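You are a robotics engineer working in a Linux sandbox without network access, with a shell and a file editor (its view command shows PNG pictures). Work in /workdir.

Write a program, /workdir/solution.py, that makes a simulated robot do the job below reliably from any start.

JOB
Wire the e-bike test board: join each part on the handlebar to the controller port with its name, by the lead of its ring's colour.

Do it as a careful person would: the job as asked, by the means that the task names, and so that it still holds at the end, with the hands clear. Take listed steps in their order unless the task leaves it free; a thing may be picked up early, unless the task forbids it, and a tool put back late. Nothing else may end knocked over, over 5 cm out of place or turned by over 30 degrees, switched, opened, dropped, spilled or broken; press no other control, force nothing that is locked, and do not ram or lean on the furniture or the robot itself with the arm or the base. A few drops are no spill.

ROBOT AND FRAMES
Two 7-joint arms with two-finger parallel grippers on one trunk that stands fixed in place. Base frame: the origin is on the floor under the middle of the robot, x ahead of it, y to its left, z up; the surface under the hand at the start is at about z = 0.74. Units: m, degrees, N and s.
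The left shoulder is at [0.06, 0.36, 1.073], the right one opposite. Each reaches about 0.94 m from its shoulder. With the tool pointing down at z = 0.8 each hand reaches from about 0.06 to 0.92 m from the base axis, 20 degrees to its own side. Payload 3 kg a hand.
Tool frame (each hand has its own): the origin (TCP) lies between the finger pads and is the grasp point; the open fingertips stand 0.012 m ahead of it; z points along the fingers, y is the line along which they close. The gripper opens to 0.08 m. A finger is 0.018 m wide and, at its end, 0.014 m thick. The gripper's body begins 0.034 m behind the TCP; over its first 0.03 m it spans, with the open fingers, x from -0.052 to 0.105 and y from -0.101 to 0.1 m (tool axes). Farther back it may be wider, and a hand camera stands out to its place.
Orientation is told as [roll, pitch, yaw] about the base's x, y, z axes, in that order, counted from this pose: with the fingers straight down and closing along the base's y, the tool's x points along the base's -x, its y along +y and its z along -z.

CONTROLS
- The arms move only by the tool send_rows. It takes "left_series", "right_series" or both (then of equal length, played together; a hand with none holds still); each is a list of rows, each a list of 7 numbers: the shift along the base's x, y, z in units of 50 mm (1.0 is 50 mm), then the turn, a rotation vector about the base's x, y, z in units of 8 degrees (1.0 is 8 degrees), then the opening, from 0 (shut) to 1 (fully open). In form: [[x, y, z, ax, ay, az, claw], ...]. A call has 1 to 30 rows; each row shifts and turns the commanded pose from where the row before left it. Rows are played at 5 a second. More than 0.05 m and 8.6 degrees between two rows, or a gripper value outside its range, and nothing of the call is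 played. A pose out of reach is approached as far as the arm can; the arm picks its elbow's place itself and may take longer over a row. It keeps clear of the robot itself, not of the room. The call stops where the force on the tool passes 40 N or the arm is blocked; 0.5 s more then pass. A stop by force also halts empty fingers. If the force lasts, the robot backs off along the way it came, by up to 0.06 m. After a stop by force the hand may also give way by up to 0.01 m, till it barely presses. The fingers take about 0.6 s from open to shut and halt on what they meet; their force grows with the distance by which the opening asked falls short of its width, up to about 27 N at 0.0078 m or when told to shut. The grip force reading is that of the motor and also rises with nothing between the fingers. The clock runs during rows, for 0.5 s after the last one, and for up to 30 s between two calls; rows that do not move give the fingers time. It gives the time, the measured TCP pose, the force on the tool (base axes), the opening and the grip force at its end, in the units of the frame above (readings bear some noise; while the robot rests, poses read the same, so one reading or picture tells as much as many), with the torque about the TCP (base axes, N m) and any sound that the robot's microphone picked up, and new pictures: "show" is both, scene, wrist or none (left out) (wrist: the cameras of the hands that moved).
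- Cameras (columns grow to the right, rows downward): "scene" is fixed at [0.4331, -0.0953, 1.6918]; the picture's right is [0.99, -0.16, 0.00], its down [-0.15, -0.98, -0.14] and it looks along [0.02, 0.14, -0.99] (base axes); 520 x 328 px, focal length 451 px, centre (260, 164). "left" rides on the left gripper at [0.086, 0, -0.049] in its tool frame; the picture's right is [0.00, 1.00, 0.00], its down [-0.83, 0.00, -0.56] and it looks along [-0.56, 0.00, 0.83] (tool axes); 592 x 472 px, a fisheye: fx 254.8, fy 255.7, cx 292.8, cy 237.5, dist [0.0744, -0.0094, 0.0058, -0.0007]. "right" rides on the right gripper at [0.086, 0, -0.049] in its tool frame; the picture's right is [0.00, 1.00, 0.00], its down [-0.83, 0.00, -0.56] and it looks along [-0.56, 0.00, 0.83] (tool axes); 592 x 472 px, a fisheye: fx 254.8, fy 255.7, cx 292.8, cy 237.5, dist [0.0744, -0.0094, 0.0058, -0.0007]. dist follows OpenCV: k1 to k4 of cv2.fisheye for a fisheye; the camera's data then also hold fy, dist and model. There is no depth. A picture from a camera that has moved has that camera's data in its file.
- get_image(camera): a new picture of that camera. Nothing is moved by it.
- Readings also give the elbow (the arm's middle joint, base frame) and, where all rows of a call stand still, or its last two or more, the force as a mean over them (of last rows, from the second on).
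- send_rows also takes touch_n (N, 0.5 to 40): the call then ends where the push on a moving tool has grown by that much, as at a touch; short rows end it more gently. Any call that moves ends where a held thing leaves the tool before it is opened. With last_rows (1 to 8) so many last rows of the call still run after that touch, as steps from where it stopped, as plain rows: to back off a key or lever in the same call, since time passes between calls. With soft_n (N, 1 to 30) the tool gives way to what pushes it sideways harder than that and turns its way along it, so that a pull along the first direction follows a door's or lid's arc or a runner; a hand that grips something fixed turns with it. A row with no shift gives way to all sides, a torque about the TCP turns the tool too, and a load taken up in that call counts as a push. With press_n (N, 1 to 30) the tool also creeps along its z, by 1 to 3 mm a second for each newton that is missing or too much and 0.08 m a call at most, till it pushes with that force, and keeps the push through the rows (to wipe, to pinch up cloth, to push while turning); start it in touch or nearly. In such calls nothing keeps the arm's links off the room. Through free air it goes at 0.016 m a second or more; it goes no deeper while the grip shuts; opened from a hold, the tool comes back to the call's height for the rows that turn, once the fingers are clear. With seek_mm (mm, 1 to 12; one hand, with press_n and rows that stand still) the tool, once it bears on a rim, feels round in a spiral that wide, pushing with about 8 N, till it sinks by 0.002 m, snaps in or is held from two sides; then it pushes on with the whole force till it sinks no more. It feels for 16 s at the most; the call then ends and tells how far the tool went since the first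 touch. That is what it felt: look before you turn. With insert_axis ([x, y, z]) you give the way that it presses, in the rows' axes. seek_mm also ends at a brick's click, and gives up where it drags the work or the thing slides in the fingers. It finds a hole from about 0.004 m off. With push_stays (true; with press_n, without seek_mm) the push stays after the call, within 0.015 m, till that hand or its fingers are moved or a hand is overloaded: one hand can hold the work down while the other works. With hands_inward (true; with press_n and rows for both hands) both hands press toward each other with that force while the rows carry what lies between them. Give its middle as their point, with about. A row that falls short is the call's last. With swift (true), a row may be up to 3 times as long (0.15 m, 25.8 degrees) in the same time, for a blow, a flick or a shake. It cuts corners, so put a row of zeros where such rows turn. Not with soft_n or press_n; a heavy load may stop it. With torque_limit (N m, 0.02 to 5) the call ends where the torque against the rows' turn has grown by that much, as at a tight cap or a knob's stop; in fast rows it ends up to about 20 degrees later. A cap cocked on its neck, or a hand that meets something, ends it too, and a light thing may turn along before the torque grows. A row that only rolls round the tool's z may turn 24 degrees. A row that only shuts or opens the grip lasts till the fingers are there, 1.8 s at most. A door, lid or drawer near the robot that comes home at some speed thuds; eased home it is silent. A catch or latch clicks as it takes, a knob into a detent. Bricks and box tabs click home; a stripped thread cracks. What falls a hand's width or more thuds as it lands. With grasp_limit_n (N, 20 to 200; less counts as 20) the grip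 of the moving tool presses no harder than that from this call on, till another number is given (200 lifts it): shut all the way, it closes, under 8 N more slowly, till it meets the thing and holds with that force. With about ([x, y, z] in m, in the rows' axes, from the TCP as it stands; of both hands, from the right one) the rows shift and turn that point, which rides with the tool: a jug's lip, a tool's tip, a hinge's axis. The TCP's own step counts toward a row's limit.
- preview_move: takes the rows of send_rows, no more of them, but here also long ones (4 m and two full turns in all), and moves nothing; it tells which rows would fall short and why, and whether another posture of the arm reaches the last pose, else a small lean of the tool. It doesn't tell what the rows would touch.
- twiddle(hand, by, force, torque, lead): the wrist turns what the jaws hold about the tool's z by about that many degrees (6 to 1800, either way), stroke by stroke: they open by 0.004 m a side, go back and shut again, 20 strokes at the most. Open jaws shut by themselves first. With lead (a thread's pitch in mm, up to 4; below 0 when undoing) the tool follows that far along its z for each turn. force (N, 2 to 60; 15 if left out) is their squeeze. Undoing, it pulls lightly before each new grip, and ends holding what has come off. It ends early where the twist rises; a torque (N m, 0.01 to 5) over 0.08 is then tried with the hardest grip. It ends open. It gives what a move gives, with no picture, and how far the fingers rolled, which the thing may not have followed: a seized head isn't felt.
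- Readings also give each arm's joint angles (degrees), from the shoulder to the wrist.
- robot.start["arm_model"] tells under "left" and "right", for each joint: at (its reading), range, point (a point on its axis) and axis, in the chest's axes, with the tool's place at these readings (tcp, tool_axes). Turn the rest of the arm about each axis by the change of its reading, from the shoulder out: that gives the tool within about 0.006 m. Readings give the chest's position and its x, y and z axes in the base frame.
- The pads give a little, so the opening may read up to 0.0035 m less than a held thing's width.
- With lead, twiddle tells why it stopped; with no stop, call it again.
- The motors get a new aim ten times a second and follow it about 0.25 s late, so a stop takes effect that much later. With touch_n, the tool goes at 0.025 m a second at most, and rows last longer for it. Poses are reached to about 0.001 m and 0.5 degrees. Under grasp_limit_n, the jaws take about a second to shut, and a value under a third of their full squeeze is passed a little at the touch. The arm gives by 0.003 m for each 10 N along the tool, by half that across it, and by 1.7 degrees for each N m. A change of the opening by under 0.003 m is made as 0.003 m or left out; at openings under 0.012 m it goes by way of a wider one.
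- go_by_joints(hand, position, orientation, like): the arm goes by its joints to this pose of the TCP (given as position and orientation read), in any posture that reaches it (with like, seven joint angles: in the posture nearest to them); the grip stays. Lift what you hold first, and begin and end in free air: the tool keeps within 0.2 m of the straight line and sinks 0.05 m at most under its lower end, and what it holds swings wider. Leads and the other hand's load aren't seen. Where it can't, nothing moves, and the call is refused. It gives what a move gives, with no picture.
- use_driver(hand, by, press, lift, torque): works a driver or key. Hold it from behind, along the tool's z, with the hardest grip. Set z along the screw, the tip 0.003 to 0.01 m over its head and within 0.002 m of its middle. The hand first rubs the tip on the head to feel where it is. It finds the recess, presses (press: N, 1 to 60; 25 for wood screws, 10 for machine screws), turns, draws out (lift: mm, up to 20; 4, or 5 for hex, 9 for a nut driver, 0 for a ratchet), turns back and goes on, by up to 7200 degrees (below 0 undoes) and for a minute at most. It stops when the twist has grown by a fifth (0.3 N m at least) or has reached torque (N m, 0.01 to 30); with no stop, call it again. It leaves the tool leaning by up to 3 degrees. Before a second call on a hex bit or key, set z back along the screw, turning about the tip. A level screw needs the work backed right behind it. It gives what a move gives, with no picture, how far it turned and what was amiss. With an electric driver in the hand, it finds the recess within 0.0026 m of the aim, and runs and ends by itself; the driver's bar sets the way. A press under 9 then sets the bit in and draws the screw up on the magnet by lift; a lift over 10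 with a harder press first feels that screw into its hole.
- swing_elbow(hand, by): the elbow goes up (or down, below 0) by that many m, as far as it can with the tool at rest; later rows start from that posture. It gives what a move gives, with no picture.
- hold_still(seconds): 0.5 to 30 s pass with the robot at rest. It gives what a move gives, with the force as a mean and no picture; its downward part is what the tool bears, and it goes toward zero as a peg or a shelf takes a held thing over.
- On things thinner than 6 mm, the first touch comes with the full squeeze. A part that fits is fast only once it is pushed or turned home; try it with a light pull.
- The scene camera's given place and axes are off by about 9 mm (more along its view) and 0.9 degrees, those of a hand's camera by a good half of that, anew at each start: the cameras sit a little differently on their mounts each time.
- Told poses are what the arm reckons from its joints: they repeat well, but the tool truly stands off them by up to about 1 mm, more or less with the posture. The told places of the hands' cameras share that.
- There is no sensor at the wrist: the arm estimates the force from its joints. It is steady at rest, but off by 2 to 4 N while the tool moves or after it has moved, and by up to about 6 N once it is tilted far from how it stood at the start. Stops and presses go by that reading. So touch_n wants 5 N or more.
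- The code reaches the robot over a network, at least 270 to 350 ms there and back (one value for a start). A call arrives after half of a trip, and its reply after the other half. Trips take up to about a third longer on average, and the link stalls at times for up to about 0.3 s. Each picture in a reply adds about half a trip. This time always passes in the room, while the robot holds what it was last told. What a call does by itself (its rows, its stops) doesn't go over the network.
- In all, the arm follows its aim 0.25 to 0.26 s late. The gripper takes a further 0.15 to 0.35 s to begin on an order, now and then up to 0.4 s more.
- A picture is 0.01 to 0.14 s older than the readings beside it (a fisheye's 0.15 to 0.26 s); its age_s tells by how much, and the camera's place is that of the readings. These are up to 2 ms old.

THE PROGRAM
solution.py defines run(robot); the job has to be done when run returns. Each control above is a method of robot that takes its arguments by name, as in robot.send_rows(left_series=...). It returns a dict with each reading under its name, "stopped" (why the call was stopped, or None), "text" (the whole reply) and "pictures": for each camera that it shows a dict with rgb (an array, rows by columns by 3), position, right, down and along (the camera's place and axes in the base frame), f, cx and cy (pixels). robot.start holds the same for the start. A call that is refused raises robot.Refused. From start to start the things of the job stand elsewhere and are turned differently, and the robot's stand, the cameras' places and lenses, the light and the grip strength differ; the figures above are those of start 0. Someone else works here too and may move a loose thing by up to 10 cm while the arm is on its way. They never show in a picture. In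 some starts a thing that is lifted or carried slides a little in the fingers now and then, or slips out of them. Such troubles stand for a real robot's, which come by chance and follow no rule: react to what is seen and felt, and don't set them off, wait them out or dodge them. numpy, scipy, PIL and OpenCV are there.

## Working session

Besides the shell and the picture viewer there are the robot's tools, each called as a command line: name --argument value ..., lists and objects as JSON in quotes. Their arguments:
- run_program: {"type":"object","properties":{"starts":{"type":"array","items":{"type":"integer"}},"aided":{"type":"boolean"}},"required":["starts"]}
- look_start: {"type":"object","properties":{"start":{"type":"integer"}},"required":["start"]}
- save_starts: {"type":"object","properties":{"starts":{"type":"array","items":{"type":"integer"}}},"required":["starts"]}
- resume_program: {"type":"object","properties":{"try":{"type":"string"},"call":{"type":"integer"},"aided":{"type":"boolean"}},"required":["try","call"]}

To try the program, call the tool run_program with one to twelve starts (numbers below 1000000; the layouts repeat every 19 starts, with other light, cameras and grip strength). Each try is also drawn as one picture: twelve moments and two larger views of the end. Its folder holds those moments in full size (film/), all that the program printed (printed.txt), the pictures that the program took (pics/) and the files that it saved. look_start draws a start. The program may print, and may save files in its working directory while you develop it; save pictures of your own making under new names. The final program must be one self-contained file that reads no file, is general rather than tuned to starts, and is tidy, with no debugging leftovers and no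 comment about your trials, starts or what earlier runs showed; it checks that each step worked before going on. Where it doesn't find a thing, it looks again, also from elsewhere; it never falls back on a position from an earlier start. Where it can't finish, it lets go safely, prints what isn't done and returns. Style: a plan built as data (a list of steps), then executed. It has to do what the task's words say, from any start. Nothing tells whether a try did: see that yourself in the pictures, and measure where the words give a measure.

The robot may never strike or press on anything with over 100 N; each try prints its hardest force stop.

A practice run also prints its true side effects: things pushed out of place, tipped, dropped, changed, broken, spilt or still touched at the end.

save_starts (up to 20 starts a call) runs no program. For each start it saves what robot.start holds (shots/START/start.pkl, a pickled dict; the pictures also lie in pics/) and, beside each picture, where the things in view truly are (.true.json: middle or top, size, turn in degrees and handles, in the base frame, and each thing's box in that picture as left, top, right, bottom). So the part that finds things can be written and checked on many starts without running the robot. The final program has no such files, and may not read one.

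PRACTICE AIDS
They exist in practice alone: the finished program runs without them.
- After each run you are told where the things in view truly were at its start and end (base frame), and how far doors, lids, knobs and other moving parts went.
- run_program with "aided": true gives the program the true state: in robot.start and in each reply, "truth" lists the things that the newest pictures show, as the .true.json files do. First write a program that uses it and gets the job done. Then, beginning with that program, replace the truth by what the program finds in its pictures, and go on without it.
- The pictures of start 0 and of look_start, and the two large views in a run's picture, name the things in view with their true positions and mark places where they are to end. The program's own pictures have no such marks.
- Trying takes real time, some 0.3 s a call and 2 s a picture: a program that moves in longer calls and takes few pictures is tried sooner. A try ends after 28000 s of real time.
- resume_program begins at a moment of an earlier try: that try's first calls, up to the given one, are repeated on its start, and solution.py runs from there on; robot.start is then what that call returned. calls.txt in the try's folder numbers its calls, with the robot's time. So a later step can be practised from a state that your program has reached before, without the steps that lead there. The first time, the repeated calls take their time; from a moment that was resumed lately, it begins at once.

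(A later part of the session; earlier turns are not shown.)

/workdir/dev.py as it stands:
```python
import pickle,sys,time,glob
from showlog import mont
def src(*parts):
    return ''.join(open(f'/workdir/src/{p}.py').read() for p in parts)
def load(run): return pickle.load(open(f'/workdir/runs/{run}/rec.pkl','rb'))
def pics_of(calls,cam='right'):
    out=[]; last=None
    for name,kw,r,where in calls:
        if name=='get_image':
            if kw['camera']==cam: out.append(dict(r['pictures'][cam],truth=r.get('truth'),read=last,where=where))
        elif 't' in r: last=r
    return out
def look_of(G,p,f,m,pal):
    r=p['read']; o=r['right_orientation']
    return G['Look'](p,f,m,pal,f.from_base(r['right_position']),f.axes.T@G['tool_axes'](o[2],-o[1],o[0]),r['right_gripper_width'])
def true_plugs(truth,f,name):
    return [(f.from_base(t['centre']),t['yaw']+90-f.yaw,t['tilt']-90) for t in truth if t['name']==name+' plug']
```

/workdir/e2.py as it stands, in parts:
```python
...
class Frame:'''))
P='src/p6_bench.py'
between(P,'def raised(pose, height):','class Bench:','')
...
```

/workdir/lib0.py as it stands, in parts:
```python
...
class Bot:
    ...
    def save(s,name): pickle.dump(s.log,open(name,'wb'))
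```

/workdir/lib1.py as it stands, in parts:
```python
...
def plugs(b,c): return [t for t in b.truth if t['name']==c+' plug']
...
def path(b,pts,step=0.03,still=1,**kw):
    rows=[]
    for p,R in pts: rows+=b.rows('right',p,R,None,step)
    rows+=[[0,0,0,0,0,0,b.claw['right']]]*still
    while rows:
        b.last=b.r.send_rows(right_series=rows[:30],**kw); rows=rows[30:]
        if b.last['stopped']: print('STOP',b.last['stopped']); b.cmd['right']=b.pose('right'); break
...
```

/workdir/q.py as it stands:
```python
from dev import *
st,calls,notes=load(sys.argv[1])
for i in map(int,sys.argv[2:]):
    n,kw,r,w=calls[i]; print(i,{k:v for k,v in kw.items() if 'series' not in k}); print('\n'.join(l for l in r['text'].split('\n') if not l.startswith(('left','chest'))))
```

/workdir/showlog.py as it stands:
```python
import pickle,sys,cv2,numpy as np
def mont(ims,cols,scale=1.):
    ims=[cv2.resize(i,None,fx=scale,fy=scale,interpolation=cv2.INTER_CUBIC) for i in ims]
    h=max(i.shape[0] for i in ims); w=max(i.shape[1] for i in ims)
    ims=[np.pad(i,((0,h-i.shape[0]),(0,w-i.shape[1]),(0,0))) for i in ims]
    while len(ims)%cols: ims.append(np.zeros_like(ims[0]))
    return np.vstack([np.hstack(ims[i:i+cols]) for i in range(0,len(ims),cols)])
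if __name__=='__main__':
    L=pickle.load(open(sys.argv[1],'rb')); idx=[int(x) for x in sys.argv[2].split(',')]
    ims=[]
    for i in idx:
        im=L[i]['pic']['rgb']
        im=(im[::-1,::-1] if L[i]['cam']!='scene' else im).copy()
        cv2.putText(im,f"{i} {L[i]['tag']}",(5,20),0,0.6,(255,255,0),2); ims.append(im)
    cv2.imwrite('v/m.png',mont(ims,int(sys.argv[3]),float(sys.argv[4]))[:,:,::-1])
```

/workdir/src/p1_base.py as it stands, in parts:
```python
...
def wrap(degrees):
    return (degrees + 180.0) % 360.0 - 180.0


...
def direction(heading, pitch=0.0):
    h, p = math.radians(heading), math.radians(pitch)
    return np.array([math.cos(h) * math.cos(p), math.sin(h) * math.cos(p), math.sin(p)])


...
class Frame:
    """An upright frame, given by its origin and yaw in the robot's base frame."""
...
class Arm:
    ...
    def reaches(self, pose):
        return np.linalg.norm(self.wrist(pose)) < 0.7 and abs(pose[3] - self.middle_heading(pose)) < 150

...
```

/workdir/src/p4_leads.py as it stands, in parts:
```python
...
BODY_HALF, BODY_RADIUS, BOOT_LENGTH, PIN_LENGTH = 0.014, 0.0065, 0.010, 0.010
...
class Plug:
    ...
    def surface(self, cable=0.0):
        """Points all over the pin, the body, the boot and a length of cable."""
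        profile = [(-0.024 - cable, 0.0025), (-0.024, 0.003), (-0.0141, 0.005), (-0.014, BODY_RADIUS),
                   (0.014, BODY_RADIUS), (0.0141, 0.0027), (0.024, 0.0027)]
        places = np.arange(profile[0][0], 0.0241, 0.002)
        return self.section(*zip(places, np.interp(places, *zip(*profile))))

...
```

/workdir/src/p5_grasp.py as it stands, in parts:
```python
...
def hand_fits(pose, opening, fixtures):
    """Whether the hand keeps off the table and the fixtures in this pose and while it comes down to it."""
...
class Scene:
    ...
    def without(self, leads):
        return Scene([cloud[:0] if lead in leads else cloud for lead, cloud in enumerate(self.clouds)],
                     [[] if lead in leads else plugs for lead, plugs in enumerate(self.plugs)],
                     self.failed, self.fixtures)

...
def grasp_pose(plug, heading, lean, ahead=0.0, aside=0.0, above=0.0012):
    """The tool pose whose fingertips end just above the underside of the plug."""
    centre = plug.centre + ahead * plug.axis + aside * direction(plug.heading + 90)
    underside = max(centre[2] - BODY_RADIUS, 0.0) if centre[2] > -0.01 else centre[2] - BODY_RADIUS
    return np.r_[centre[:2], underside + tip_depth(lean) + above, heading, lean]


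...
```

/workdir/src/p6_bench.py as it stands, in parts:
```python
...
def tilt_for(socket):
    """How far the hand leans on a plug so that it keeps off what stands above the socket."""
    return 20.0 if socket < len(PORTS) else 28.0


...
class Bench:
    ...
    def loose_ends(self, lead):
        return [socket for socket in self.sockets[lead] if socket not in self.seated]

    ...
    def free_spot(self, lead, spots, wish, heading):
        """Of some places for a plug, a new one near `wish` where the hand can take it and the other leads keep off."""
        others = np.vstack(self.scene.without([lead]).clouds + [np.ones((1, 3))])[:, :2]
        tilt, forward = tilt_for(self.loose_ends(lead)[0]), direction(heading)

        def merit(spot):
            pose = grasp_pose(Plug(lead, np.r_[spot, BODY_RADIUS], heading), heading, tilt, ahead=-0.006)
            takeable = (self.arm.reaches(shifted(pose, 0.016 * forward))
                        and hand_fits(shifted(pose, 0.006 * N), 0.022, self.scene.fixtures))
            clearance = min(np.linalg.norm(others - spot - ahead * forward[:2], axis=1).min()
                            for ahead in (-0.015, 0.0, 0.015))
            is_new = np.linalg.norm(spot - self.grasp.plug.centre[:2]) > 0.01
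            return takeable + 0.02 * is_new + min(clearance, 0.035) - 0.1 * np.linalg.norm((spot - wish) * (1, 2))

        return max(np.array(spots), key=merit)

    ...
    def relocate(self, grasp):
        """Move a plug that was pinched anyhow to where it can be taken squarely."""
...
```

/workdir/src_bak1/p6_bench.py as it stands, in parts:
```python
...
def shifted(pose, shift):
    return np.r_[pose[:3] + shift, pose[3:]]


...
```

run_program --starts '[722,723,724,730,731,732,734,736,737,740,759,733]' --aided true

```text
start 722: the program ran to its end; ended at 912 s after 413 calls; force stops 0; side effects: none; picture: runs/068_start722/film.png
truly, at the start (base frame, m): orange lead middle [0.502, -0.077, 0.743]; orange plug middle [0.378, 0.05, 0.746], turned 44.0 degrees; orange plug middle [0.626, -0.204, 0.746], turned -136.0 degrees; yellow lead middle [0.543, 0.039, 0.743]; yellow plug middle [0.42, 0.168, 0.746], turned 43.0 degrees; yellow plug middle [0.665, -0.09, 0.746], turned -137.0 degrees; green lead middle [0.43, -0.043, 0.743]; green plug middle [0.314, 0.092, 0.746], turned 40.0 degrees; green plug middle [0.545, -0.178, 0.746], turned -140.0 degrees; blue lead middle [0.475, -0.013, 0.743]; blue plug middle [0.349, 0.113, 0.746], turned 45.0 degrees; blue plug middle [0.601, -0.138, 0.746], turned -135.0 degrees; red lead middle [0.545, -0.037, 0.743]; red plug middle [0.416, 0.086, 0.746], turned 47.0 degrees; red plug middle [0.674, -0.159, 0.746], turned -133.0 degrees
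truly, at the end (base frame, m): orange lead middle [0.437, 0.086, 0.802]; orange plug middle [0.465, 0.218, 0.835], turned -45.0 degrees; orange plug middle [0.534, 0.075, 0.78], turned -45.0 degrees; yellow lead middle [0.469, 0.05, 0.801]; yellow plug middle [0.532, 0.15, 0.835], turned -45.0 degrees; yellow plug middle [0.506, 0.103, 0.78], turned -45.0 degrees; green lead middle [0.582, -0.039, 0.797]; green plug middle [0.599, 0.083, 0.835], turned -45.0 degrees; green plug middle [0.619, -0.01, 0.78], turned -45.0 degrees; blue lead middle [0.56, -0.039, 0.787]; blue plug middle [0.667, 0.016, 0.835], turned -45.0 degrees; blue plug middle [0.563, 0.046, 0.78], turned -45.0 degrees; red lead middle [0.605, -0.082, 0.795]; red plug middle [0.734, -0.051, 0.835], turned -45.0 degrees; red plug middle [0.591, 0.018, 0.78], turned -45.0 degrees
Setback with the blue lead (take): no plug of it lies where the hand can take it.
All five leads are wired.
real s 1452 cpu 68 sim 911.8

start 723: the program ran to its end; ended at 772 s after 347 calls; force stops 0; side effects: none; picture: runs/068_start723/film.png
truly, at the start (base frame, m): orange lead middle [0.447, -0.027, 0.743]; orange plug middle [0.321, 0.098, 0.746], turned 45.0 degrees; orange plug middle [0.573, -0.153, 0.746], turned -135.0 degrees; yellow lead middle [0.494, 0.065, 0.743]; yellow plug middle [0.368, 0.19, 0.746], turned 45.0 degrees; yellow plug middle [0.62, -0.06, 0.746], turned -135.0 degrees; green lead middle [0.477, -0.109, 0.743]; green plug middle [0.345, 0.01, 0.746], turned 48.0 degrees; green plug middle [0.608, -0.229, 0.746], turned -132.0 degrees; blue lead middle [0.44, 0.023, 0.743]; blue plug middle [0.314, 0.148, 0.746], turned 45.0 degrees; blue plug middle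 [0.566, -0.103, 0.746], turned -135.0 degrees; red lead middle [0.507, 0.0, 0.743]; red plug middle [0.38, 0.125, 0.746], turned 45.0 degrees; red plug middle [0.633, -0.124, 0.746], turned -135.0 degrees
truly, at the end (base frame, m): orange lead middle [0.403, 0.122, 0.801]; orange plug middle [0.43, 0.253, 0.835], turned -45.0 degrees; orange plug middle [0.499, 0.11, 0.78], turned -45.0 degrees; yellow lead middle [0.433, 0.085, 0.802]; yellow plug middle [0.497, 0.186, 0.835], turned -46.0 degrees; yellow plug middle [0.471, 0.138, 0.78], turned -45.0 degrees; green lead middle [0.548, -0.003, 0.796]; green plug middle [0.564, 0.119, 0.835], turned -45.0 degrees; green plug middle [0.584, 0.025, 0.78], turned -45.0 degrees; blue lead middle [0.525, -0.003, 0.785]; blue plug middle [0.631, 0.051, 0.835], turned -45.0 degrees; blue plug middle [0.527, 0.082, 0.78], turned -45.0 degrees; red lead middle [0.57, -0.046, 0.793]; red plug middle [0.698, -0.016, 0.835], turned -45.0 degrees; red plug middle [0.556, 0.054, 0.78], turned -45.0 degrees
All five leads are wired.
real s 1264 cpu 51 sim 771.8

start 724: the program ran to its end; ended at 810 s after 364 calls; force stops 0; side effects: none; picture: runs/068_start724/film.png
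truly, at the start (base frame, m): orange lead middle [0.574, -0.065, 0.745]; orange plug middle [0.507, 0.099, 0.747], turned 22.0 degrees; orange plug middle [0.665, -0.217, 0.746], turned -142.0 degrees; yellow lead middle [0.554, 0.011, 0.744]; yellow plug middle [0.432, 0.14, 0.746], turned 41.0 degrees; yellow plug middle [0.664, -0.126, 0.747], turned -150.0 degrees; green lead middle [0.466, -0.101, 0.743]; green plug middle [0.336, 0.021, 0.746], turned 47.0 degrees; green plug middle [0.595, -0.223, 0.746], turned -133.0 degrees; blue lead middle [0.467, -0.01, 0.743]; blue plug middle [0.341, 0.115, 0.746], turned 45.0 degrees; blue plug middle [0.594, -0.135, 0.746], turned -135.0 degrees; red lead middle [0.6, -0.062, 0.743]; red plug middle [0.455, 0.037, 0.746], turned 50.0 degrees; red plug middle [0.743, -0.165, 0.746], turned -132.0 degrees
truly, at the end (base frame, m): orange lead middle [0.444, 0.084, 0.8]; orange plug middle [0.465, 0.218, 0.835], turned -45.0 degrees; orange plug middle [0.534, 0.075, 0.78], turned -45.0 degrees; yellow lead middle [0.473, 0.048, 0.803]; yellow plug middle [0.532, 0.15, 0.836], turned -46.0 degrees; yellow plug middle [0.506, 0.103, 0.78], turned -45.0 degrees; green lead middle [0.582, -0.038, 0.796]; green plug middle [0.599, 0.083, 0.835], turned -45.0 degrees; green plug middle [0.619, -0.01, 0.78], turned -45.0 degrees; blue lead middle [0.56, -0.039, 0.786]; blue plug middle [0.667, 0.016, 0.835], turned -45.0 degrees; blue plug middle [0.563, 0.046, 0.78], turned -45.0 degrees; red lead middle [0.605, -0.082, 0.795]; red plug middle [0.734, -0.051, 0.835], turned -45.0 degrees; red plug middle [0.591, 0.018, 0.78], turned -45.0 degrees
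All five leads are wired.
real s 1319 cpu 59 sim 810.0

start 730: the program ran to its end; ended at 892 s after 404 calls; force stops 1, the hardest at 40 N; side effects: none; picture: runs/068_start730/film.png
truly, at the start (base frame, m): orange lead middle [0.524, -0.107, 0.743]; orange plug middle [0.396, 0.017, 0.746], turned 46.0 degrees; orange plug middle [0.652, -0.231, 0.746], turned -134.0 degrees; yellow lead middle [0.574, 0.004, 0.743]; yellow plug middle [0.443, 0.123, 0.746], turned 48.0 degrees; yellow plug middle [0.706, -0.116, 0.746], turned -132.0 degrees; green lead middle [0.423, -0.041, 0.743]; green plug middle [0.292, 0.079, 0.746], turned 48.0 degrees; green plug middle [0.554, -0.161, 0.746], turned -132.0 degrees; blue lead middle [0.465, -0.013, 0.743]; blue plug middle [0.342, 0.115, 0.746], turned 44.0 degrees; blue plug middle [0.588, -0.142, 0.746], turned -136.0 degrees; red lead middle [0.539, -0.038, 0.743]; red plug middle [0.421, 0.095, 0.746], turned 42.0 degrees; red plug middle [0.657, -0.171, 0.746], turned -138.0 degrees
truly, at the end (base frame, m): orange lead middle [0.437, 0.087, 0.799]; orange plug middle [0.465, 0.218, 0.835], turned -45.0 degrees; orange plug middle [0.534, 0.075, 0.78], turned -45.0 degrees; yellow lead middle [0.469, 0.051, 0.794]; yellow plug middle [0.532, 0.15, 0.835], turned -45.0 degrees; yellow plug middle [0.506, 0.103, 0.78], turned -44.0 degrees; green lead middle [0.581, -0.038, 0.797]; green plug middle [0.599, 0.083, 0.835], turned -45.0 degrees; green plug middle [0.619, -0.01, 0.78], turned -45.0 degrees; blue lead middle [0.559, -0.039, 0.787]; blue plug middle [0.667, 0.016, 0.835], turned -45.0 degrees; blue plug middle [0.563, 0.046, 0.78], turned -45.0 degrees; red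 lead middle [0.605, -0.082, 0.795]; red plug middle [0.734, -0.051, 0.835], turned -45.0 degrees; red plug middle [0.591, 0.018, 0.78], turned -45.0 degrees
All five leads are wired.
real s 1454 cpu 66 sim 891.9

start 731: the program ran to its end; ended at 1077 s after 465 calls; force stops 0; side effects: none; picture: runs/068_start731/film.png
truly, at the start (base frame, m): orange lead middle [0.591, -0.058, 0.743]; orange plug middle [0.488, 0.087, 0.747], turned 33.0 degrees; orange plug middle [0.696, -0.201, 0.746], turned -144.0 degrees; yellow lead middle [0.53, 0.035, 0.743]; yellow plug middle [0.41, 0.165, 0.746], turned 42.0 degrees; yellow plug middle [0.651, -0.095, 0.746], turned -137.0 degrees; green lead middle [0.471, -0.098, 0.743]; green plug middle [0.34, 0.022, 0.746], turned 47.0 degrees; green plug middle [0.601, -0.219, 0.746], turned -133.0 degrees; blue lead middle [0.494, -0.044, 0.743]; blue plug middle [0.371, 0.084, 0.746], turned 44.0 degrees; blue plug middle [0.618, -0.172, 0.746], turned -136.0 degrees; red lead middle [0.511, -0.012, 0.743]; red plug middle [0.387, 0.116, 0.746], turned 44.0 degrees; red plug middle [0.635, -0.139, 0.746], turned -136.0 degrees
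truly, at the end (base frame, m): orange lead middle [0.436, 0.087, 0.803]; orange plug middle [0.465, 0.218, 0.836], turned -46.0 degrees; orange plug middle [0.534, 0.075, 0.78], turned -45.0 degrees; yellow lead middle [0.468, 0.051, 0.798]; yellow plug middle [0.532, 0.15, 0.835], turned -45.0 degrees; yellow plug middle [0.506, 0.103, 0.781], turned -46.0 degrees; green lead middle [0.555, -0.032, 0.796]; green plug middle [0.619, -0.01, 0.78], turned -45.0 degrees; green plug middle [0.6, 0.083, 0.835], turned -45.0 degrees; blue lead middle [0.568, -0.037, 0.778]; blue plug middle [0.667, 0.016, 0.835], turned -45.0 degrees; blue plug middle [0.563, 0.046, 0.78], turned -44.0 degrees; red lead middle [0.605, -0.082, 0.796]; red plug middle [0.734, -0.051, 0.835], turned -45.0 degrees; red plug middle [0.591, 0.018, 0.78], turned -45.0 degrees
Setback with the green lead (plug_in): the plug has shifted too far in the fingers.
All five leads are wired.
real s 1648 cpu 87 sim 1077.3

start 732: the program ran to its end; ended at 948 s after 422 calls; force stops 0; side effects: none; picture: runs/068_start732/film.png
truly, at the start (base frame, m): orange lead middle [0.627, -0.129, 0.743]; orange plug middle [0.492, -0.012, 0.747], turned 52.0 degrees; orange plug middle [0.753, -0.254, 0.746], turned -136.0 degrees; yellow lead middle [0.611, 0.036, 0.743]; yellow plug middle [0.48, 0.156, 0.746], turned 48.0 degrees; yellow plug middle [0.743, -0.084, 0.746], turned -132.0 degrees; green lead middle [0.498, -0.048, 0.743]; green plug middle [0.369, 0.074, 0.746], turned 47.0 degrees; green plug middle [0.617, -0.179, 0.746], turned -142.0 degrees; blue lead middle [0.571, -0.09, 0.743]; blue plug middle [0.463, 0.051, 0.747], turned 37.0 degrees; blue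 plug middle [0.681, -0.23, 0.747], turned -144.0 degrees; red lead middle [0.551, 0.003, 0.743]; red plug middle [0.426, 0.13, 0.746], turned 44.0 degrees; red plug middle [0.676, -0.124, 0.746], turned -136.0 degrees
truly, at the end (base frame, m): orange lead middle [0.506, 0.093, 0.799]; orange plug middle [0.536, 0.217, 0.835], turned 135.0 degrees; orange plug middle [0.605, 0.075, 0.78], turned 135.0 degrees; yellow lead middle [0.539, 0.055, 0.786]; yellow plug middle [0.603, 0.15, 0.835], turned -45.0 degrees; yellow plug middle [0.577, 0.103, 0.78], turned -45.0 degrees; green lead middle [0.629, -0.026, 0.78]; green plug middle [0.67, 0.083, 0.835], turned -45.0 degrees; green plug middle [0.69, -0.01, 0.78], turned -45.0 degrees; blue lead middle [0.639, -0.037, 0.776]; blue plug middle [0.737, 0.016, 0.835], turned -45.0 degrees; blue plug middle [0.633, 0.046, 0.78], turned -45.0 degrees; red lead middle [0.677, -0.083, 0.794]; red plug middle [0.662, 0.018, 0.78], turned -45.0 degrees; red plug middle [0.805, -0.051, 0.835], turned -45.0 degrees
All five leads are wired.
real s 1455 cpu 74 sim 948.1

start 734: the program ran to its end; ended at 1043 s after 457 calls; force stops 0; side effects: none; picture: runs/068_start734/film.png
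truly, at the start (base frame, m): orange lead middle [0.507, -0.099, 0.743]; orange plug middle [0.377, 0.022, 0.746], turned 47.0 degrees; orange plug middle [0.636, -0.221, 0.746], turned -133.0 degrees; yellow lead middle [0.525, 0.059, 0.746]; yellow plug middle [0.39, 0.173, 0.746], turned 46.0 degrees; yellow plug middle [0.676, -0.033, 0.758], turned -112.0 degrees; green lead middle [0.441, -0.067, 0.743]; green plug middle [0.316, 0.06, 0.746], turned 45.0 degrees; green plug middle [0.566, -0.193, 0.746], turned -135.0 degrees; blue lead middle [0.591, -0.024, 0.746]; blue plug middle [0.486, 0.119, 0.746], turned -149.0 degrees; blue plug middle [0.721, -0.144, 0.746], turned 52.0 degrees; red lead middle [0.557, -0.076, 0.743]; red plug middle [0.443, 0.061, 0.746], turned 40.0 degrees; red plug middle [0.672, -0.212, 0.746], turned -140.0 degrees
truly, at the end (base frame, m): orange lead middle [0.447, 0.081, 0.816]; orange plug middle [0.465, 0.218, 0.835], turned -46.0 degrees; orange plug middle [0.534, 0.075, 0.78], turned -45.0 degrees; yellow lead middle [0.472, 0.055, 0.783]; yellow plug middle [0.506, 0.103, 0.78], turned -45.0 degrees; yellow plug middle [0.532, 0.15, 0.835], turned -45.0 degrees; green lead middle [0.582, -0.038, 0.798]; green plug middle [0.599, 0.083, 0.835], turned -45.0 degrees; green plug middle [0.619, -0.01, 0.78], turned -45.0 degrees; blue lead middle [0.56, -0.039, 0.787]; blue plug middle [0.667, 0.016, 0.835], turned -45.0 degrees; blue plug middle [0.563, 0.046, 0.78], turned -45.0 degrees; red lead middle [0.605, -0.082, 0.795]; red plug middle [0.734, -0.051, 0.835], turned -45.0 degrees; red plug middle [0.591, 0.018, 0.78], turned -45.0 degrees
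Setback with the yellow lead (take): its plug could not be laid so that the hand can take it squarely.
All five leads are wired.
real s 1607 cpu 94 sim 1043.1

start 736: the program ran to its end; ended at 912 s after 401 calls; force stops 0; side effects: none; picture: runs/068_start736/film.png
truly, at the start (base frame, m): orange lead middle [0.53, -0.117, 0.743]; orange plug middle [0.4, 0.005, 0.746], turned 47.0 degrees; orange plug middle [0.659, -0.239, 0.746], turned -133.0 degrees; yellow lead middle [0.537, 0.019, 0.743]; yellow plug middle [0.413, 0.147, 0.746], turned 44.0 degrees; yellow plug middle [0.66, -0.109, 0.746], turned -136.0 degrees; green lead middle [0.415, -0.047, 0.743]; green plug middle [0.291, 0.08, 0.746], turned 44.0 degrees; green plug middle [0.539, -0.175, 0.746], turned -136.0 degrees; blue lead middle [0.475, -0.013, 0.743]; blue plug middle [0.349, 0.113, 0.746], turned 45.0 degrees; blue plug middle [0.601, -0.138, 0.746], turned -135.0 degrees; red lead middle [0.543, -0.049, 0.743]; red plug middle [0.422, 0.081, 0.746], turned 43.0 degrees; red plug middle [0.664, -0.179, 0.746], turned -137.0 degrees
truly, at the end (base frame, m): orange lead middle [0.438, 0.086, 0.801]; orange plug middle [0.465, 0.218, 0.835], turned -45.0 degrees; orange plug middle [0.534, 0.075, 0.78], turned -45.0 degrees; yellow lead middle [0.47, 0.05, 0.799]; yellow plug middle [0.532, 0.15, 0.835], turned -45.0 degrees; yellow plug middle [0.506, 0.103, 0.78], turned -45.0 degrees; green lead middle [0.582, -0.039, 0.798]; green plug middle [0.6, 0.083, 0.835], turned -45.0 degrees; green plug middle [0.619, -0.01, 0.78], turned -45.0 degrees; blue lead middle [0.558, -0.038, 0.787]; blue plug middle [0.667, 0.016, 0.835], turned -45.0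 degrees; blue plug middle [0.563, 0.046, 0.78], turned -45.0 degrees; red lead middle [0.605, -0.082, 0.796]; red plug middle [0.734, -0.051, 0.835], turned -45.0 degrees; red plug middle [0.591, 0.018, 0.78], turned -45.0 degrees
All five leads are wired.
real s 1439 cpu 60 sim 911.6

start 737: the program ran to its end; ended at 949 s after 423 calls; force stops 0; side effects: none; picture: runs/068_start737/film.png
truly, at the start (base frame, m): orange lead middle [0.529, -0.148, 0.744]; orange plug middle [0.418, -0.01, 0.746], turned 38.0 degrees; orange plug middle [0.648, -0.28, 0.746], turned -138.0 degrees; yellow lead middle [0.563, 0.007, 0.743]; yellow plug middle [0.432, 0.126, 0.746], turned 45.0 degrees; yellow plug middle [0.681, -0.122, 0.747], turned -145.0 degrees; green lead middle [0.464, -0.073, 0.743]; green plug middle [0.328, 0.039, 0.746], turned 45.0 degrees; green plug middle [0.606, -0.178, 0.746], turned -130.0 degrees; blue lead middle [0.556, -0.116, 0.743]; blue plug middle [0.438, 0.017, 0.746], turned 42.0 degrees; blue plug middle [0.675, -0.248, 0.746], turned -139.0 degrees; red lead middle [0.656, -0.083, 0.743]; red plug middle [0.538, 0.048, 0.747], turned 36.0 degrees; red plug middle [0.782, -0.208, 0.746], turned -135.0 degrees
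truly, at the end (base frame, m): orange lead middle [0.474, 0.05, 0.801]; orange plug middle [0.5, 0.182, 0.835], turned -45.0 degrees; orange plug middle [0.57, 0.039, 0.78], turned -45.0 degrees; yellow lead middle [0.504, 0.015, 0.802]; yellow plug middle [0.567, 0.115, 0.835], turned -46.0 degrees; yellow plug middle [0.541, 0.068, 0.78], turned -45.0 degrees; green lead middle [0.597, -0.063, 0.779]; green plug middle [0.635, 0.048, 0.835], turned -45.0 degrees; green plug middle [0.655, -0.045, 0.78], turned -45.0 degrees; blue lead middle [0.604, -0.073, 0.776]; blue plug middle [0.702, -0.019, 0.835], turned -45.0 degrees; blue plug middle [0.598, 0.011, 0.78], turned -45.0 degrees; red lead middle [0.641, -0.119, 0.797]; red plug middle [0.769, -0.086, 0.835], turned -45.0 degrees; red plug middle [0.626, -0.017, 0.78], turned -45.0 degrees
Setback with the green lead (take): no plug of it lies where the hand can take it.
All five leads are wired.
real s 1503 cpu 73 sim 948.9

start 740: the program ran to its end; ended at 802 s after 367 calls; force stops 0; side effects: none; picture: runs/068_start740/film.png
truly, at the start (base frame, m): orange lead middle [0.544, -0.14, 0.743]; orange plug middle [0.42, -0.013, 0.746], turned 44.0 degrees; orange plug middle [0.669, -0.267, 0.746], turned -136.0 degrees; yellow lead middle [0.62, -0.066, 0.743]; yellow plug middle [0.494, 0.06, 0.746], turned 42.0 degrees; yellow plug middle [0.745, -0.191, 0.746], turned -135.0 degrees; green lead middle [0.467, -0.099, 0.743]; green plug middle [0.34, 0.026, 0.746], turned 45.0 degrees; green plug middle [0.593, -0.224, 0.746], turned -135.0 degrees; blue lead middle [0.508, -0.06, 0.743]; blue plug middle [0.384, 0.066, 0.746], turned 45.0 degrees; blue plug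 middle [0.633, -0.187, 0.746], turned -135.0 degrees; red lead middle [0.577, 0.0, 0.743]; red plug middle [0.449, 0.123, 0.746], turned 46.0 degrees; red plug middle [0.704, -0.124, 0.746], turned -134.0 degrees
truly, at the end (base frame, m): orange lead middle [0.473, 0.051, 0.8]; orange plug middle [0.5, 0.182, 0.835], turned -45.0 degrees; orange plug middle [0.57, 0.039, 0.78], turned -45.0 degrees; yellow lead middle [0.504, 0.015, 0.798]; yellow plug middle [0.568, 0.115, 0.835], turned -45.0 degrees; yellow plug middle [0.541, 0.068, 0.78], turned -45.0 degrees; green lead middle [0.618, -0.074, 0.796]; green plug middle [0.635, 0.048, 0.835], turned -45.0 degrees; green plug middle [0.655, -0.045, 0.78], turned -45.0 degrees; blue lead middle [0.596, -0.074, 0.784]; blue plug middle [0.702, -0.019, 0.835], turned -45.0 degrees; blue plug middle [0.598, 0.011, 0.78], turned -45.0 degrees; red lead middle [0.643, -0.119, 0.792]; red plug middle [0.769, -0.086, 0.835], turned -45.0 degrees; red plug middle [0.626, -0.017, 0.78], turned -45.0 degrees
All five leads are wired.
real s 1331 cpu 58 sim 802.3

start 759: the program ran to its end; ended at 951 s after 423 calls; force stops 0; side effects: none; picture: runs/068_start759/film.png
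truly, at the start (base frame, m): orange lead middle [0.544, -0.14, 0.743]; orange plug middle [0.42, -0.013, 0.746], turned 44.0 degrees; orange plug middle [0.669, -0.267, 0.746], turned -136.0 degrees; yellow lead middle [0.62, -0.066, 0.743]; yellow plug middle [0.494, 0.06, 0.746], turned 42.0 degrees; yellow plug middle [0.745, -0.191, 0.746], turned -135.0 degrees; green lead middle [0.467, -0.099, 0.743]; green plug middle [0.34, 0.026, 0.746], turned 45.0 degrees; green plug middle [0.593, -0.224, 0.746], turned -135.0 degrees; blue lead middle [0.508, -0.06, 0.743]; blue plug middle [0.384, 0.066, 0.746], turned 45.0 degrees; blue plug middle [0.633, -0.187, 0.746], turned -135.0 degrees; red lead middle [0.577, 0.0, 0.743]; red plug middle [0.449, 0.123, 0.746], turned 46.0 degrees; red plug middle [0.704, -0.124, 0.746], turned -134.0 degrees
truly, at the end (base frame, m): orange lead middle [0.478, 0.051, 0.797]; orange plug middle [0.5, 0.182, 0.835], turned -45.0 degrees; orange plug middle [0.57, 0.039, 0.78], turned -45.0 degrees; yellow lead middle [0.507, 0.014, 0.796]; yellow plug middle [0.568, 0.115, 0.835], turned -45.0 degrees; yellow plug middle [0.541, 0.068, 0.78], turned -45.0 degrees; green lead middle [0.616, -0.074, 0.796]; green plug middle [0.635, 0.048, 0.835], turned -45.0 degrees; green plug middle [0.655, -0.045, 0.78], turned -45.0 degrees; blue lead middle [0.596, -0.074, 0.785]; blue plug middle [0.702, -0.019, 0.835], turned -45.0 degrees; blue plug middle [0.598, 0.011, 0.78], turned -45.0 degrees; red lead middle [0.645, -0.122, 0.796]; red plug middle [0.769, -0.087, 0.835], turned -44.0 degrees; red plug middle [0.626, -0.017, 0.78], turned -45.0 degrees
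Setback with the yellow lead (take): no plug of it lies where the hand can take it.
All five leads are wired.
real s 1494 cpu 65 sim 950.8

start 733: the program ran to its end; ended at 856 s after 356 calls; force stops 0; side effects: none; picture: runs/068_start733/film.png
truly, at the start (base frame, m): orange lead middle [0.551, -0.101, 0.743]; orange plug middle [0.412, 0.01, 0.746], turned 51.0 degrees; orange plug middle [0.69, -0.212, 0.746], turned -129.0 degrees; yellow lead middle [0.541, 0.04, 0.743]; yellow plug middle [0.417, 0.168, 0.746], turned 44.0 degrees; yellow plug middle [0.664, -0.087, 0.746], turned -136.0 degrees; green lead middle [0.449, -0.073, 0.743]; green plug middle [0.33, 0.059, 0.746], turned 42.0 degrees; green plug middle [0.567, -0.206, 0.746], turned -138.0 degrees; blue lead middle [0.489, -0.032, 0.744]; blue plug middle [0.364, 0.093, 0.746], turned 45.0 degrees; blue plug middle [0.615, -0.158, 0.747], turned -135.0 degrees; red lead middle [0.596, -0.073, 0.743]; red plug middle [0.454, 0.035, 0.746], turned 53.0 degrees; red plug middle [0.738, -0.18, 0.746], turned -127.0 degrees
truly, at the end (base frame, m): orange lead middle [0.44, 0.086, 0.801]; orange plug middle [0.465, 0.218, 0.835], turned -46.0 degrees; orange plug middle [0.534, 0.075, 0.78], turned -45.0 degrees; yellow lead middle [0.47, 0.05, 0.798]; yellow plug middle [0.532, 0.15, 0.835], turned -45.0 degrees; yellow plug middle [0.506, 0.103, 0.781], turned -45.0 degrees; green lead middle [0.58, -0.039, 0.795]; green plug middle [0.599, 0.083, 0.835], turned -44.0 degrees; green plug middle [0.619, -0.01, 0.78], turned -46.0 degrees; blue lead middle [0.56, -0.039, 0.786]; blue plug middle [0.667, 0.016, 0.835], turned -45.0 degrees; blue plug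 middle [0.563, 0.046, 0.78], turned -45.0 degrees; red lead middle [0.605, -0.082, 0.794]; red plug middle [0.734, -0.051, 0.835], turned -45.0 degrees; red plug middle [0.591, 0.018, 0.78], turned -45.0 degrees
All five leads are wired.
real s 1407 cpu 54 sim 856.1
```

```bash
cd /workdir && python tl.py 068_start730 | grep -n -B5 -A4 "limit" | cut -c1-220; echo; python tl.py 068_start734 | grep -n "take\|hover\|    #" | cut -c1-200
```

```text
10-  t8.3  #73 seek 0 end-want (1.7,-1.5,-0.9) SNAP 2s
11-#77 t182 take (1, 28.0) yellow
12-  #85 sv 21222  found (179,-110,6,13,0)0.90 true (181,-111,6,13,0)
13-  #87 hover pinch (174,-112,18,48,0) o35 c3.4 fit (180,-110,6,13,-0)0.88 true (181,-111,6,13,0)
14-    #92 t217 send/set_down (156,-135,25,11,-0,-0) F(-1,1,0) w11.6  the force on the tool changed by as much as  
15:    #93 t218 send/grip/release (156,-135,25,11,-0,-0) F(-1,1,1) w19.6  the force on the tool passed its limit at 40 
16-  #102 sv 21222  found (166,-131,6,13,0)0.92 true (167,-132,7,13,-2)
17-  #104 hover pinch (169,-133,16,61,28) o42 c3.4 fit (166,-131,6,16,-1)0.87 true (167,-132,7,13,-2)
18-  #120 sv 21222  found (181,-108,6,16,0)0.86 true (181,-109,6,17,0)
19-  #122 hover sq (175,-110,16,16,28) o22 c0.0 fit (181,-108,6,16,-1)0.88 true (181,-109,6,17,0)

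3:#19 t30 take (1, 20.0) yellow
4:  #21 hover pinch (-213,-47,15,20,15) o27 c6.7 fit (-211,-46,6,-178,1)0.80 true (-211,-46,5,-179,0)
6:  #39 hover sq (-206,-130,16,184,20) o22 c5.0 fit (-212,-131,6,-176,-0)0.91 true (-213,-131,5,-176,0)
9:#60 t148 take (1, 28.0) yellow
11:  #71 hover pinch (183,-28,16,81,28) o42 c3.0 fit (188,-22,7,32,-0)0.93 true (189,-22,6,32,0)
13:  #89 hover sq (149,-136,16,20,28) o18 c1.5 fit (154,-134,6,20,-1)0.90 true (154,-134,6,20,-1)
14:    #94 t232 send/set_down (164,-123,26,10,28,-0) F(-0,-0,-0) w11.7  the force on the tool changed by as much as  
16:  #106 hover pinch (170,-126,13,75,0) o40 c2.7 fit (170,-127,6,27,-0)0.95 true (171,-127,5,27,0)
18:#123 t290 take (1, 28.0) yellow
19:  #125 hover sq (161,-139,16,34,28) o22 c0.0 fit (166,-137,6,34,-0)0.90 true (167,-135,5,34,0)
22:#139 t335 take (2, 20.0) green
24:  #150 hover sq (166,-183,16,3,20) o20 c1.2 fit (171,-182,6,3,-1)0.71 true (173,-182,6,3,0)
26:  #167 hover sq (314,-101,16,3,20) o22 c0.0 fit (320,-102,6,2,-1)0.83 true (322,-101,6,2,0)
29:#186 t447 take (2, 28.0) green
31:  #197 hover sq (331,-121,16,14,28) o22 c0.1 fit (338,-121,6,14,-1)0.80 true (339,-121,6,14,0)
34:#211 t501 take (0, 20.0) orange
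36:  #222 hover sq (238,-155,16,10,20) o22 c0.0 fit (244,-155,6,10,-0)0.92 true (245,-154,6,10,0)
39:#241 t571 take (0, 28.0) orange
41:  #251 hover sq (213,-135,16,12,28) o22 c0.7 fit (219,-135,6,13,-0)0.92 true (220,-135,6,12,0)
43:  #268 hover sq (181,-162,16,14,28) o22 c0.0 fit (186,-161,6,14,-1)0.91 true (187,-161,5,14,0)
46:#282 t660 take (3, 20.0) blue
48:  #292 hover pinch (147,-97,18,-2,0) o18 c2.8 fit (148,-97,6,-3,-1)0.87 true (149,-97,6,-3,0)
50:  #309 hover sq (316,-99,16,1,20) o22 c0.0 fit (322,-99,6,0,-1)0.86 true (323,-100,5,-0,0)
54:#328 t769 take (3, 28.0) blue
56:  #339 hover sq (231,-150,16,18,28) o20 c0.5 fit (242,-146,6,18,-1)0.83 true (243,-145,6,18,0)
59:#353 t822 take (4, 20.0) red
61:  #364 hover sq (254,-118,16,-1,20) o22 c0.0 fit (259,-119,6,-0,-1)0.82 true (260,-118,6,-1,0)
65:#383 t892 take (4, 28.0) red
67:  #394 hover sq (244,-131,16,35,28) o22 c0.0 fit (249,-128,6,36,-1)0.89 true (250,-128,6,36,0)
```

```bash
cd /workdir && python tl.py 068_start730 1 86 103 | cut -c1-220; python q.py 068_start730 92 93 | cut -c1-300 | grep -v "joint\|elbow"; ls runs/068_start730/pics | sed -n 30,60p | grep png | tr '\n' ' '
```

```text
    #86 right (181,-111,6,13,0) (-79,-16,39,92,2)
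  #87 hover pinch (174,-112,18,48,0) o35 c3.4 fit (180,-110,6,13,-0)0.88 true (181,-111,6,13,0)
    #87 t207 send/pick (174,-112,22,48,0,-0) F(-1,-0,1) w34.8  
    #88 t209 send/pick (175,-111,18,48,0,-0) F(-1,-1,1) w34.8  
    #89 t211 send/grip/close_on (174,-111,18,48,0,-0) F(-1,-1,1) w11.6  
    #90 t213 send/carry (174,-111,53,48,0,-0) F(-0,-1,-2) w11.6  
    #91 t215 send/carry (156,-137,43,11,-0,-0) F(-1,-0,0) w11.6  
    #92 t217 send/set_down (156,-135,25,11,-0,-0) F(-1,1,0) w11.6  the force on the tool changed by as much as  
    #93 t218 send/grip/release (156,-135,25,11,-0,-0) F(-1,1,1) w19.6  the force on the tool passed its limit at 40 
    #94 t221 send/survey (156,-135,201,11,-0,-0) F(-0,-0,-2) w19.6  
    #95 t224 send/unwind (209,-84,300,90,-0,0) F(-0,0,-0) w79.6  
    #96 t226 send/travel (270,-50,210,90,-18,0) F(0,1,-1) w79.6  
    #97 right (167,-132,7,13,-2) (-79,-16,39,92,2)
    #98 t229 send/travel (100,-150,191,90,0,-0) F(1,0,0) w79.6  
    #99 right (167,-132,7,13,-2) (-79,-16,39,92,2)
    #100 t232 send/travel (-80,-30,220,90,-18,0) F(1,0,0) w79.6  
    #101 right (167,-132,7,13,-2) (-79,-16,39,92,2)
  #102 sv 21222  found (166,-131,6,13,0)0.92 true (167,-132,7,13,-2)
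    #102 t240 send/travel (169,-133,71,61,28,-0) F(-1,-0,-0) w42.8  
    #103 right (167,-132,7,13,-2) (-79,-16,39,92,2)
92 {'touch_n': 7}
t: 217.1
right_position: [0.5876, -0.1487, 0.7652]
right_orientation: [-0.1, 0.0, -34.5]
right_ft_force: [-0.4, 1.7, 0.3]
right_torque: [-0.2, 0.01, -0.12]
right_gripper_width: 0.0116
right_gripper_force: 29.3
stopped in row 7 (right hand): the force on the tool changed by as much as was asked; the commanded pose now lies on the row's line, as far along as the tool got
93 {}
t: 218.4
right_position: [0.5876, -0.1487, 0.7652]
right_orientation: [-0.1, 0.0, -34.5]
right_ft_force: [-0.2, 1.1, 1.4]
right_mean force: [-1.32, 1.7, 2.74]
right_torque: [-0.1, -0.03, -0.12]
right_gripper_width: 0.0196
right_gripper_force: 0.1
stops so far: 1, the hardest at 40 N
stopped in row 2 (right hand): the force on the tool passed its limit at 40 N (the readings are from after the stop); the commanded pose is now the measured one
047_right.png 050_right.png 066_right.png 068_right.png 071_right.png 074_right.png 089_right.png 104_right.png 106_right.png 109_right.png 111_right.png 124_right.png 126_right.png 129_right.png 131_right.png 145_right.png 
```

```bash
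cd /workdir && python - <<'E'
from dev import *
import numpy as np
exec(src('p1_base'))
st,calls,notes=load('068_start730')
f=Frame(*[n for n in notes if n[1]=='scene'][-1][3])
for i in (84,86,99):
    c=calls[i]
    if 'truth' in c[2]:
        print(i)
        for nm in ('orange','yellow','green','blue','red'):
            print('  ',nm,[((t[0]*1e3).round().tolist(),round(wrap(t[1]))) for t in true_plugs(c[2]['truth'],f,nm)])
from PIL import Image
ims=[Image.fromarray(calls[i][2]['pictures']['right']['rgb']) for i in (86,99,103)]
m=Image.new('RGB',(592*3,472))
for k,im in enumerate(ims): m.paste(im,(592*k,0))
m.save('v/m.png')
E
```

```text
84
   orange [([-21.0, -156.0, 7.0], 178), ([333.0, -146.0, 7.0], -2)]
   yellow [([181.0, -111.0, 6.0], 13), ([-79.0, -16.0, 39.0], 92)]
   green [([-214.0, -183.0, 6.0], -177), ([141.0, -168.0, 6.0], 3)]
   blue [([-203.0, -122.0, 7.0], 179), ([152.0, -130.0, 7.0], -1)]
   red [([-134.0, -81.0, 7.0], 177), ([221.0, -102.0, 6.0], -6)]
86
   orange [([-21.0, -156.0, 7.0], 178), ([333.0, -146.0, 7.0], -2)]
   yellow [([181.0, -111.0, 6.0], 13), ([-79.0, -16.0, 39.0], 92)]
   green [([-214.0, -183.0, 6.0], -177), ([141.0, -168.0, 6.0], 3)]
   blue [([-203.0, -122.0, 7.0], 179), ([152.0, -130.0, 7.0], -1)]
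   red [([-134.0, -81.0, 7.0], 177), ([221.0, -102.0, 6.0], -6)]
99
   orange [([-20.0, -156.0, 7.0], 178), ([335.0, -146.0, 7.0], 4)]
   yellow [([167.0, -132.0, 7.0], 13), ([-79.0, -16.0, 39.0], 92)]
   green [([-214.0, -183.0, 6.0], -177), ([141.0, -168.0, 7.0], 2)]
   blue [([-196.0, -122.0, 7.0], -179), ([159.0, -149.0, 6.0], -1)]
   red [([-132.0, -81.0, 7.0], 176), ([220.0, -62.0, 7.0], 21)]
```

View /workdir/v/m.png

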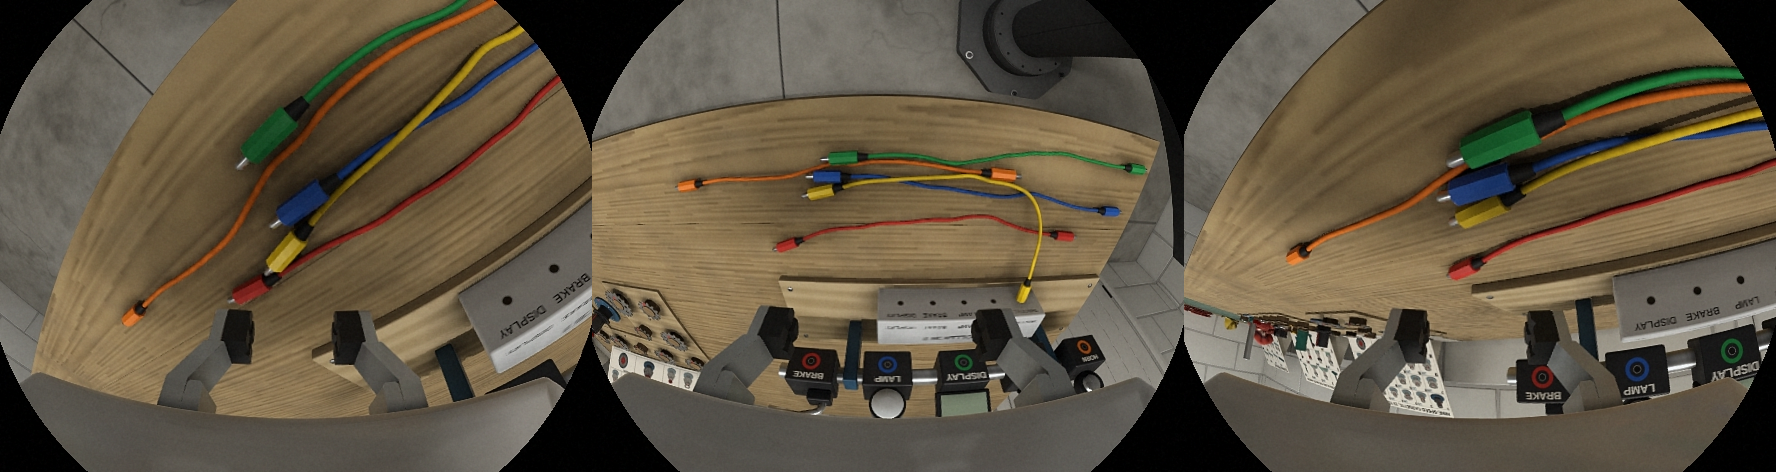

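```bash
cd /workdir && cp -r src src_bak7 && python - <<'E'
p='src/p6_bench.py'; s=open(p).read()
old=s[s.index("        others = np.vstack(self.scene.without([lead]).clouds + [np.ones((1, 3))])[:, :2]"):s.index("        return max(np.array(spots), key=merit)")]
new='''        others = self.scene.without([lead])
        cables, solids = others.clouds, [plug.surface() for plugs in others.plugs for plug in plugs]
        tilt, forward = tilt_for(self.loose_ends(lead)[0]), direction(heading)

        def clearance(clouds, spot, enough):
            points = np.vstack(clouds + [np.ones((1, 3))])[:, :2] - spot
            return min(np.linalg.norm(points - ahead * forward[:2], axis=1).min(initial=enough)
                       for ahead in (-0.015, 0.0, 0.015))

        def merit(spot):
            pose = grasp_pose(Plug(lead, np.r_[spot, BODY_RADIUS], heading), heading, tilt, ahead=-0.006)
            takeable = (self.arm.reaches(shifted(pose, 0.016 * forward))
                        and hand_fits(shifted(pose, 0.006 * N), 0.022, self.scene.fixtures))
            room = clearance(cables, spot, 0.035) + 2 * clearance(solids, spot, 0.022)
            is_new = np.linalg.norm(spot - self.grasp.plug.centre[:2]) > 0.01
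            return takeable + 0.02 * is_new + room - 0.1 * np.linalg.norm((spot - wish) * (1, 2))

'''
s=s.replace(old,new); open(p,'w').write(s)
E
grep -n -A14 "def surface" src/p4_leads.py
cat > fs.py <<'E'
# replay the choice of set-down spots with the old and the new rule
from dev import *
import numpy as np,glob,os,types,sys
def env(d):
    G={}; exec(''.join(open(f'/workdir/{d}/{p}.py').read() for p in ('p1_base','p2_board','p3_read','p4_leads','p5_grasp','p6_bench')),G); G['note']=lambda *a:None; return G
import dataclasses
envs=[env('src_bak7'),env('src')]
PORT={0:1,1:0,2:4,3:2,4:3}
tot=0
for r in sorted(glob.glob('runs/06[578]_*')):
    if not os.path.exists(r+'/rec.pkl'): continue
    st,calls,notes=load(os.path.basename(r)); d=None
    for n in notes:
        if n[1]=='scene': d=n
        if n[1]=='hover':
            g=n[2]; i=n[0]
            if not any('relocate' in c[3] for c in calls[i:i+5]): continue
            lead=g['plug']['lead']; res=[]
            for G in envs:
                b=G['Bench'](types.SimpleNamespace(start=st)); b.arm.frame=G['Frame'](*d[3]); s=d[2]
                b.scene=G['Scene'](s['clouds'],[[G['Plug'](**p) for p in ps] for ps in s['plugs']],[],[tuple(map(np.array,f)) for f in s['fixtures']])
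                b.sockets=[(PORT[l],5+l) for l in range(5)]
                if len(s['plugs'][lead])==1: b.seated={PORT[lead]}
                plug=min(b.scene.plugs[lead],key=lambda p:np.linalg.norm(p.centre-g['plug']['centre']))
                b.grasp=G['Grasp'](plug,np.array(g['pose']),g['opening'],g['cost'],g['square']); b.hold=G['Hold'](lead,0,0,0)
                b.carry=lambda *a,**k:None; b.set_down=lambda spot,h:res.append((spot*1e3).round())
                b.relocate(b.grasp)
            tot+=1
            if np.abs(res[0]-res[1]).max()>0:
                near=[(p.centre[:2]*1e3).round().tolist() for l,ps in enumerate(b.scene.plugs) if l!=lead for p in ps if np.linalg.norm(p.centre[:2]*1e3-res[0])<55]
                print(r[5:],lead,(plug.centre[:2]*1e3).round(),res[0],'->',res[1],'plugs near',near)
print(tot)
E
python fs.py
```

```text
61:    def surface(self, cable=0.0):
62-        """Points all over the pin, the body, the boot and a length of cable."""
63-        profile = [(-0.024 - cable, 0.0025), (-0.024, 0.003), (-0.0141, 0.005), (-0.014, BODY_RADIUS),
64-                   (0.014, BODY_RADIUS), (0.0141, 0.0027), (0.024, 0.0027)]
65-        places = np.arange(profile[0][0], 0.0241, 0.002)
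66-        return self.section(*zip(places, np.interp(places, *zip(*profile))))
67-
68-    def cable(self):
69-        return self.section((-BODY_HALF - BOOT_LENGTH, 0.0026), (-BODY_HALF - BOOT_LENGTH - 0.016, 0.0055))
70-
71-
72-def outline_distance(corners, pixels):
73-    """How far pixels lie outside (above zero) the convex outline of some corners."""
74-    hull = cv2.convexHull(corners.astype(np.float32), returnPoints=False)[:, 0]
75-    edges = corners[np.roll(hull, -1)] - corners[hull]
067_start711 1 [ 180. -134.] [ 161. -137.] -> [ 154. -149.] plugs near [[140.0, -166.0], [150.0, -126.0]]
068_start730 1 [ 179. -110.] [ 161. -137.] -> [ 154. -149.] plugs near [[140.0, -167.0], [151.0, -129.0]]
068_start734 1 [ 152. -134.] [ 167. -124.] -> [ 154. -149.] plugs near [[147.0, -100.0]]
86
```

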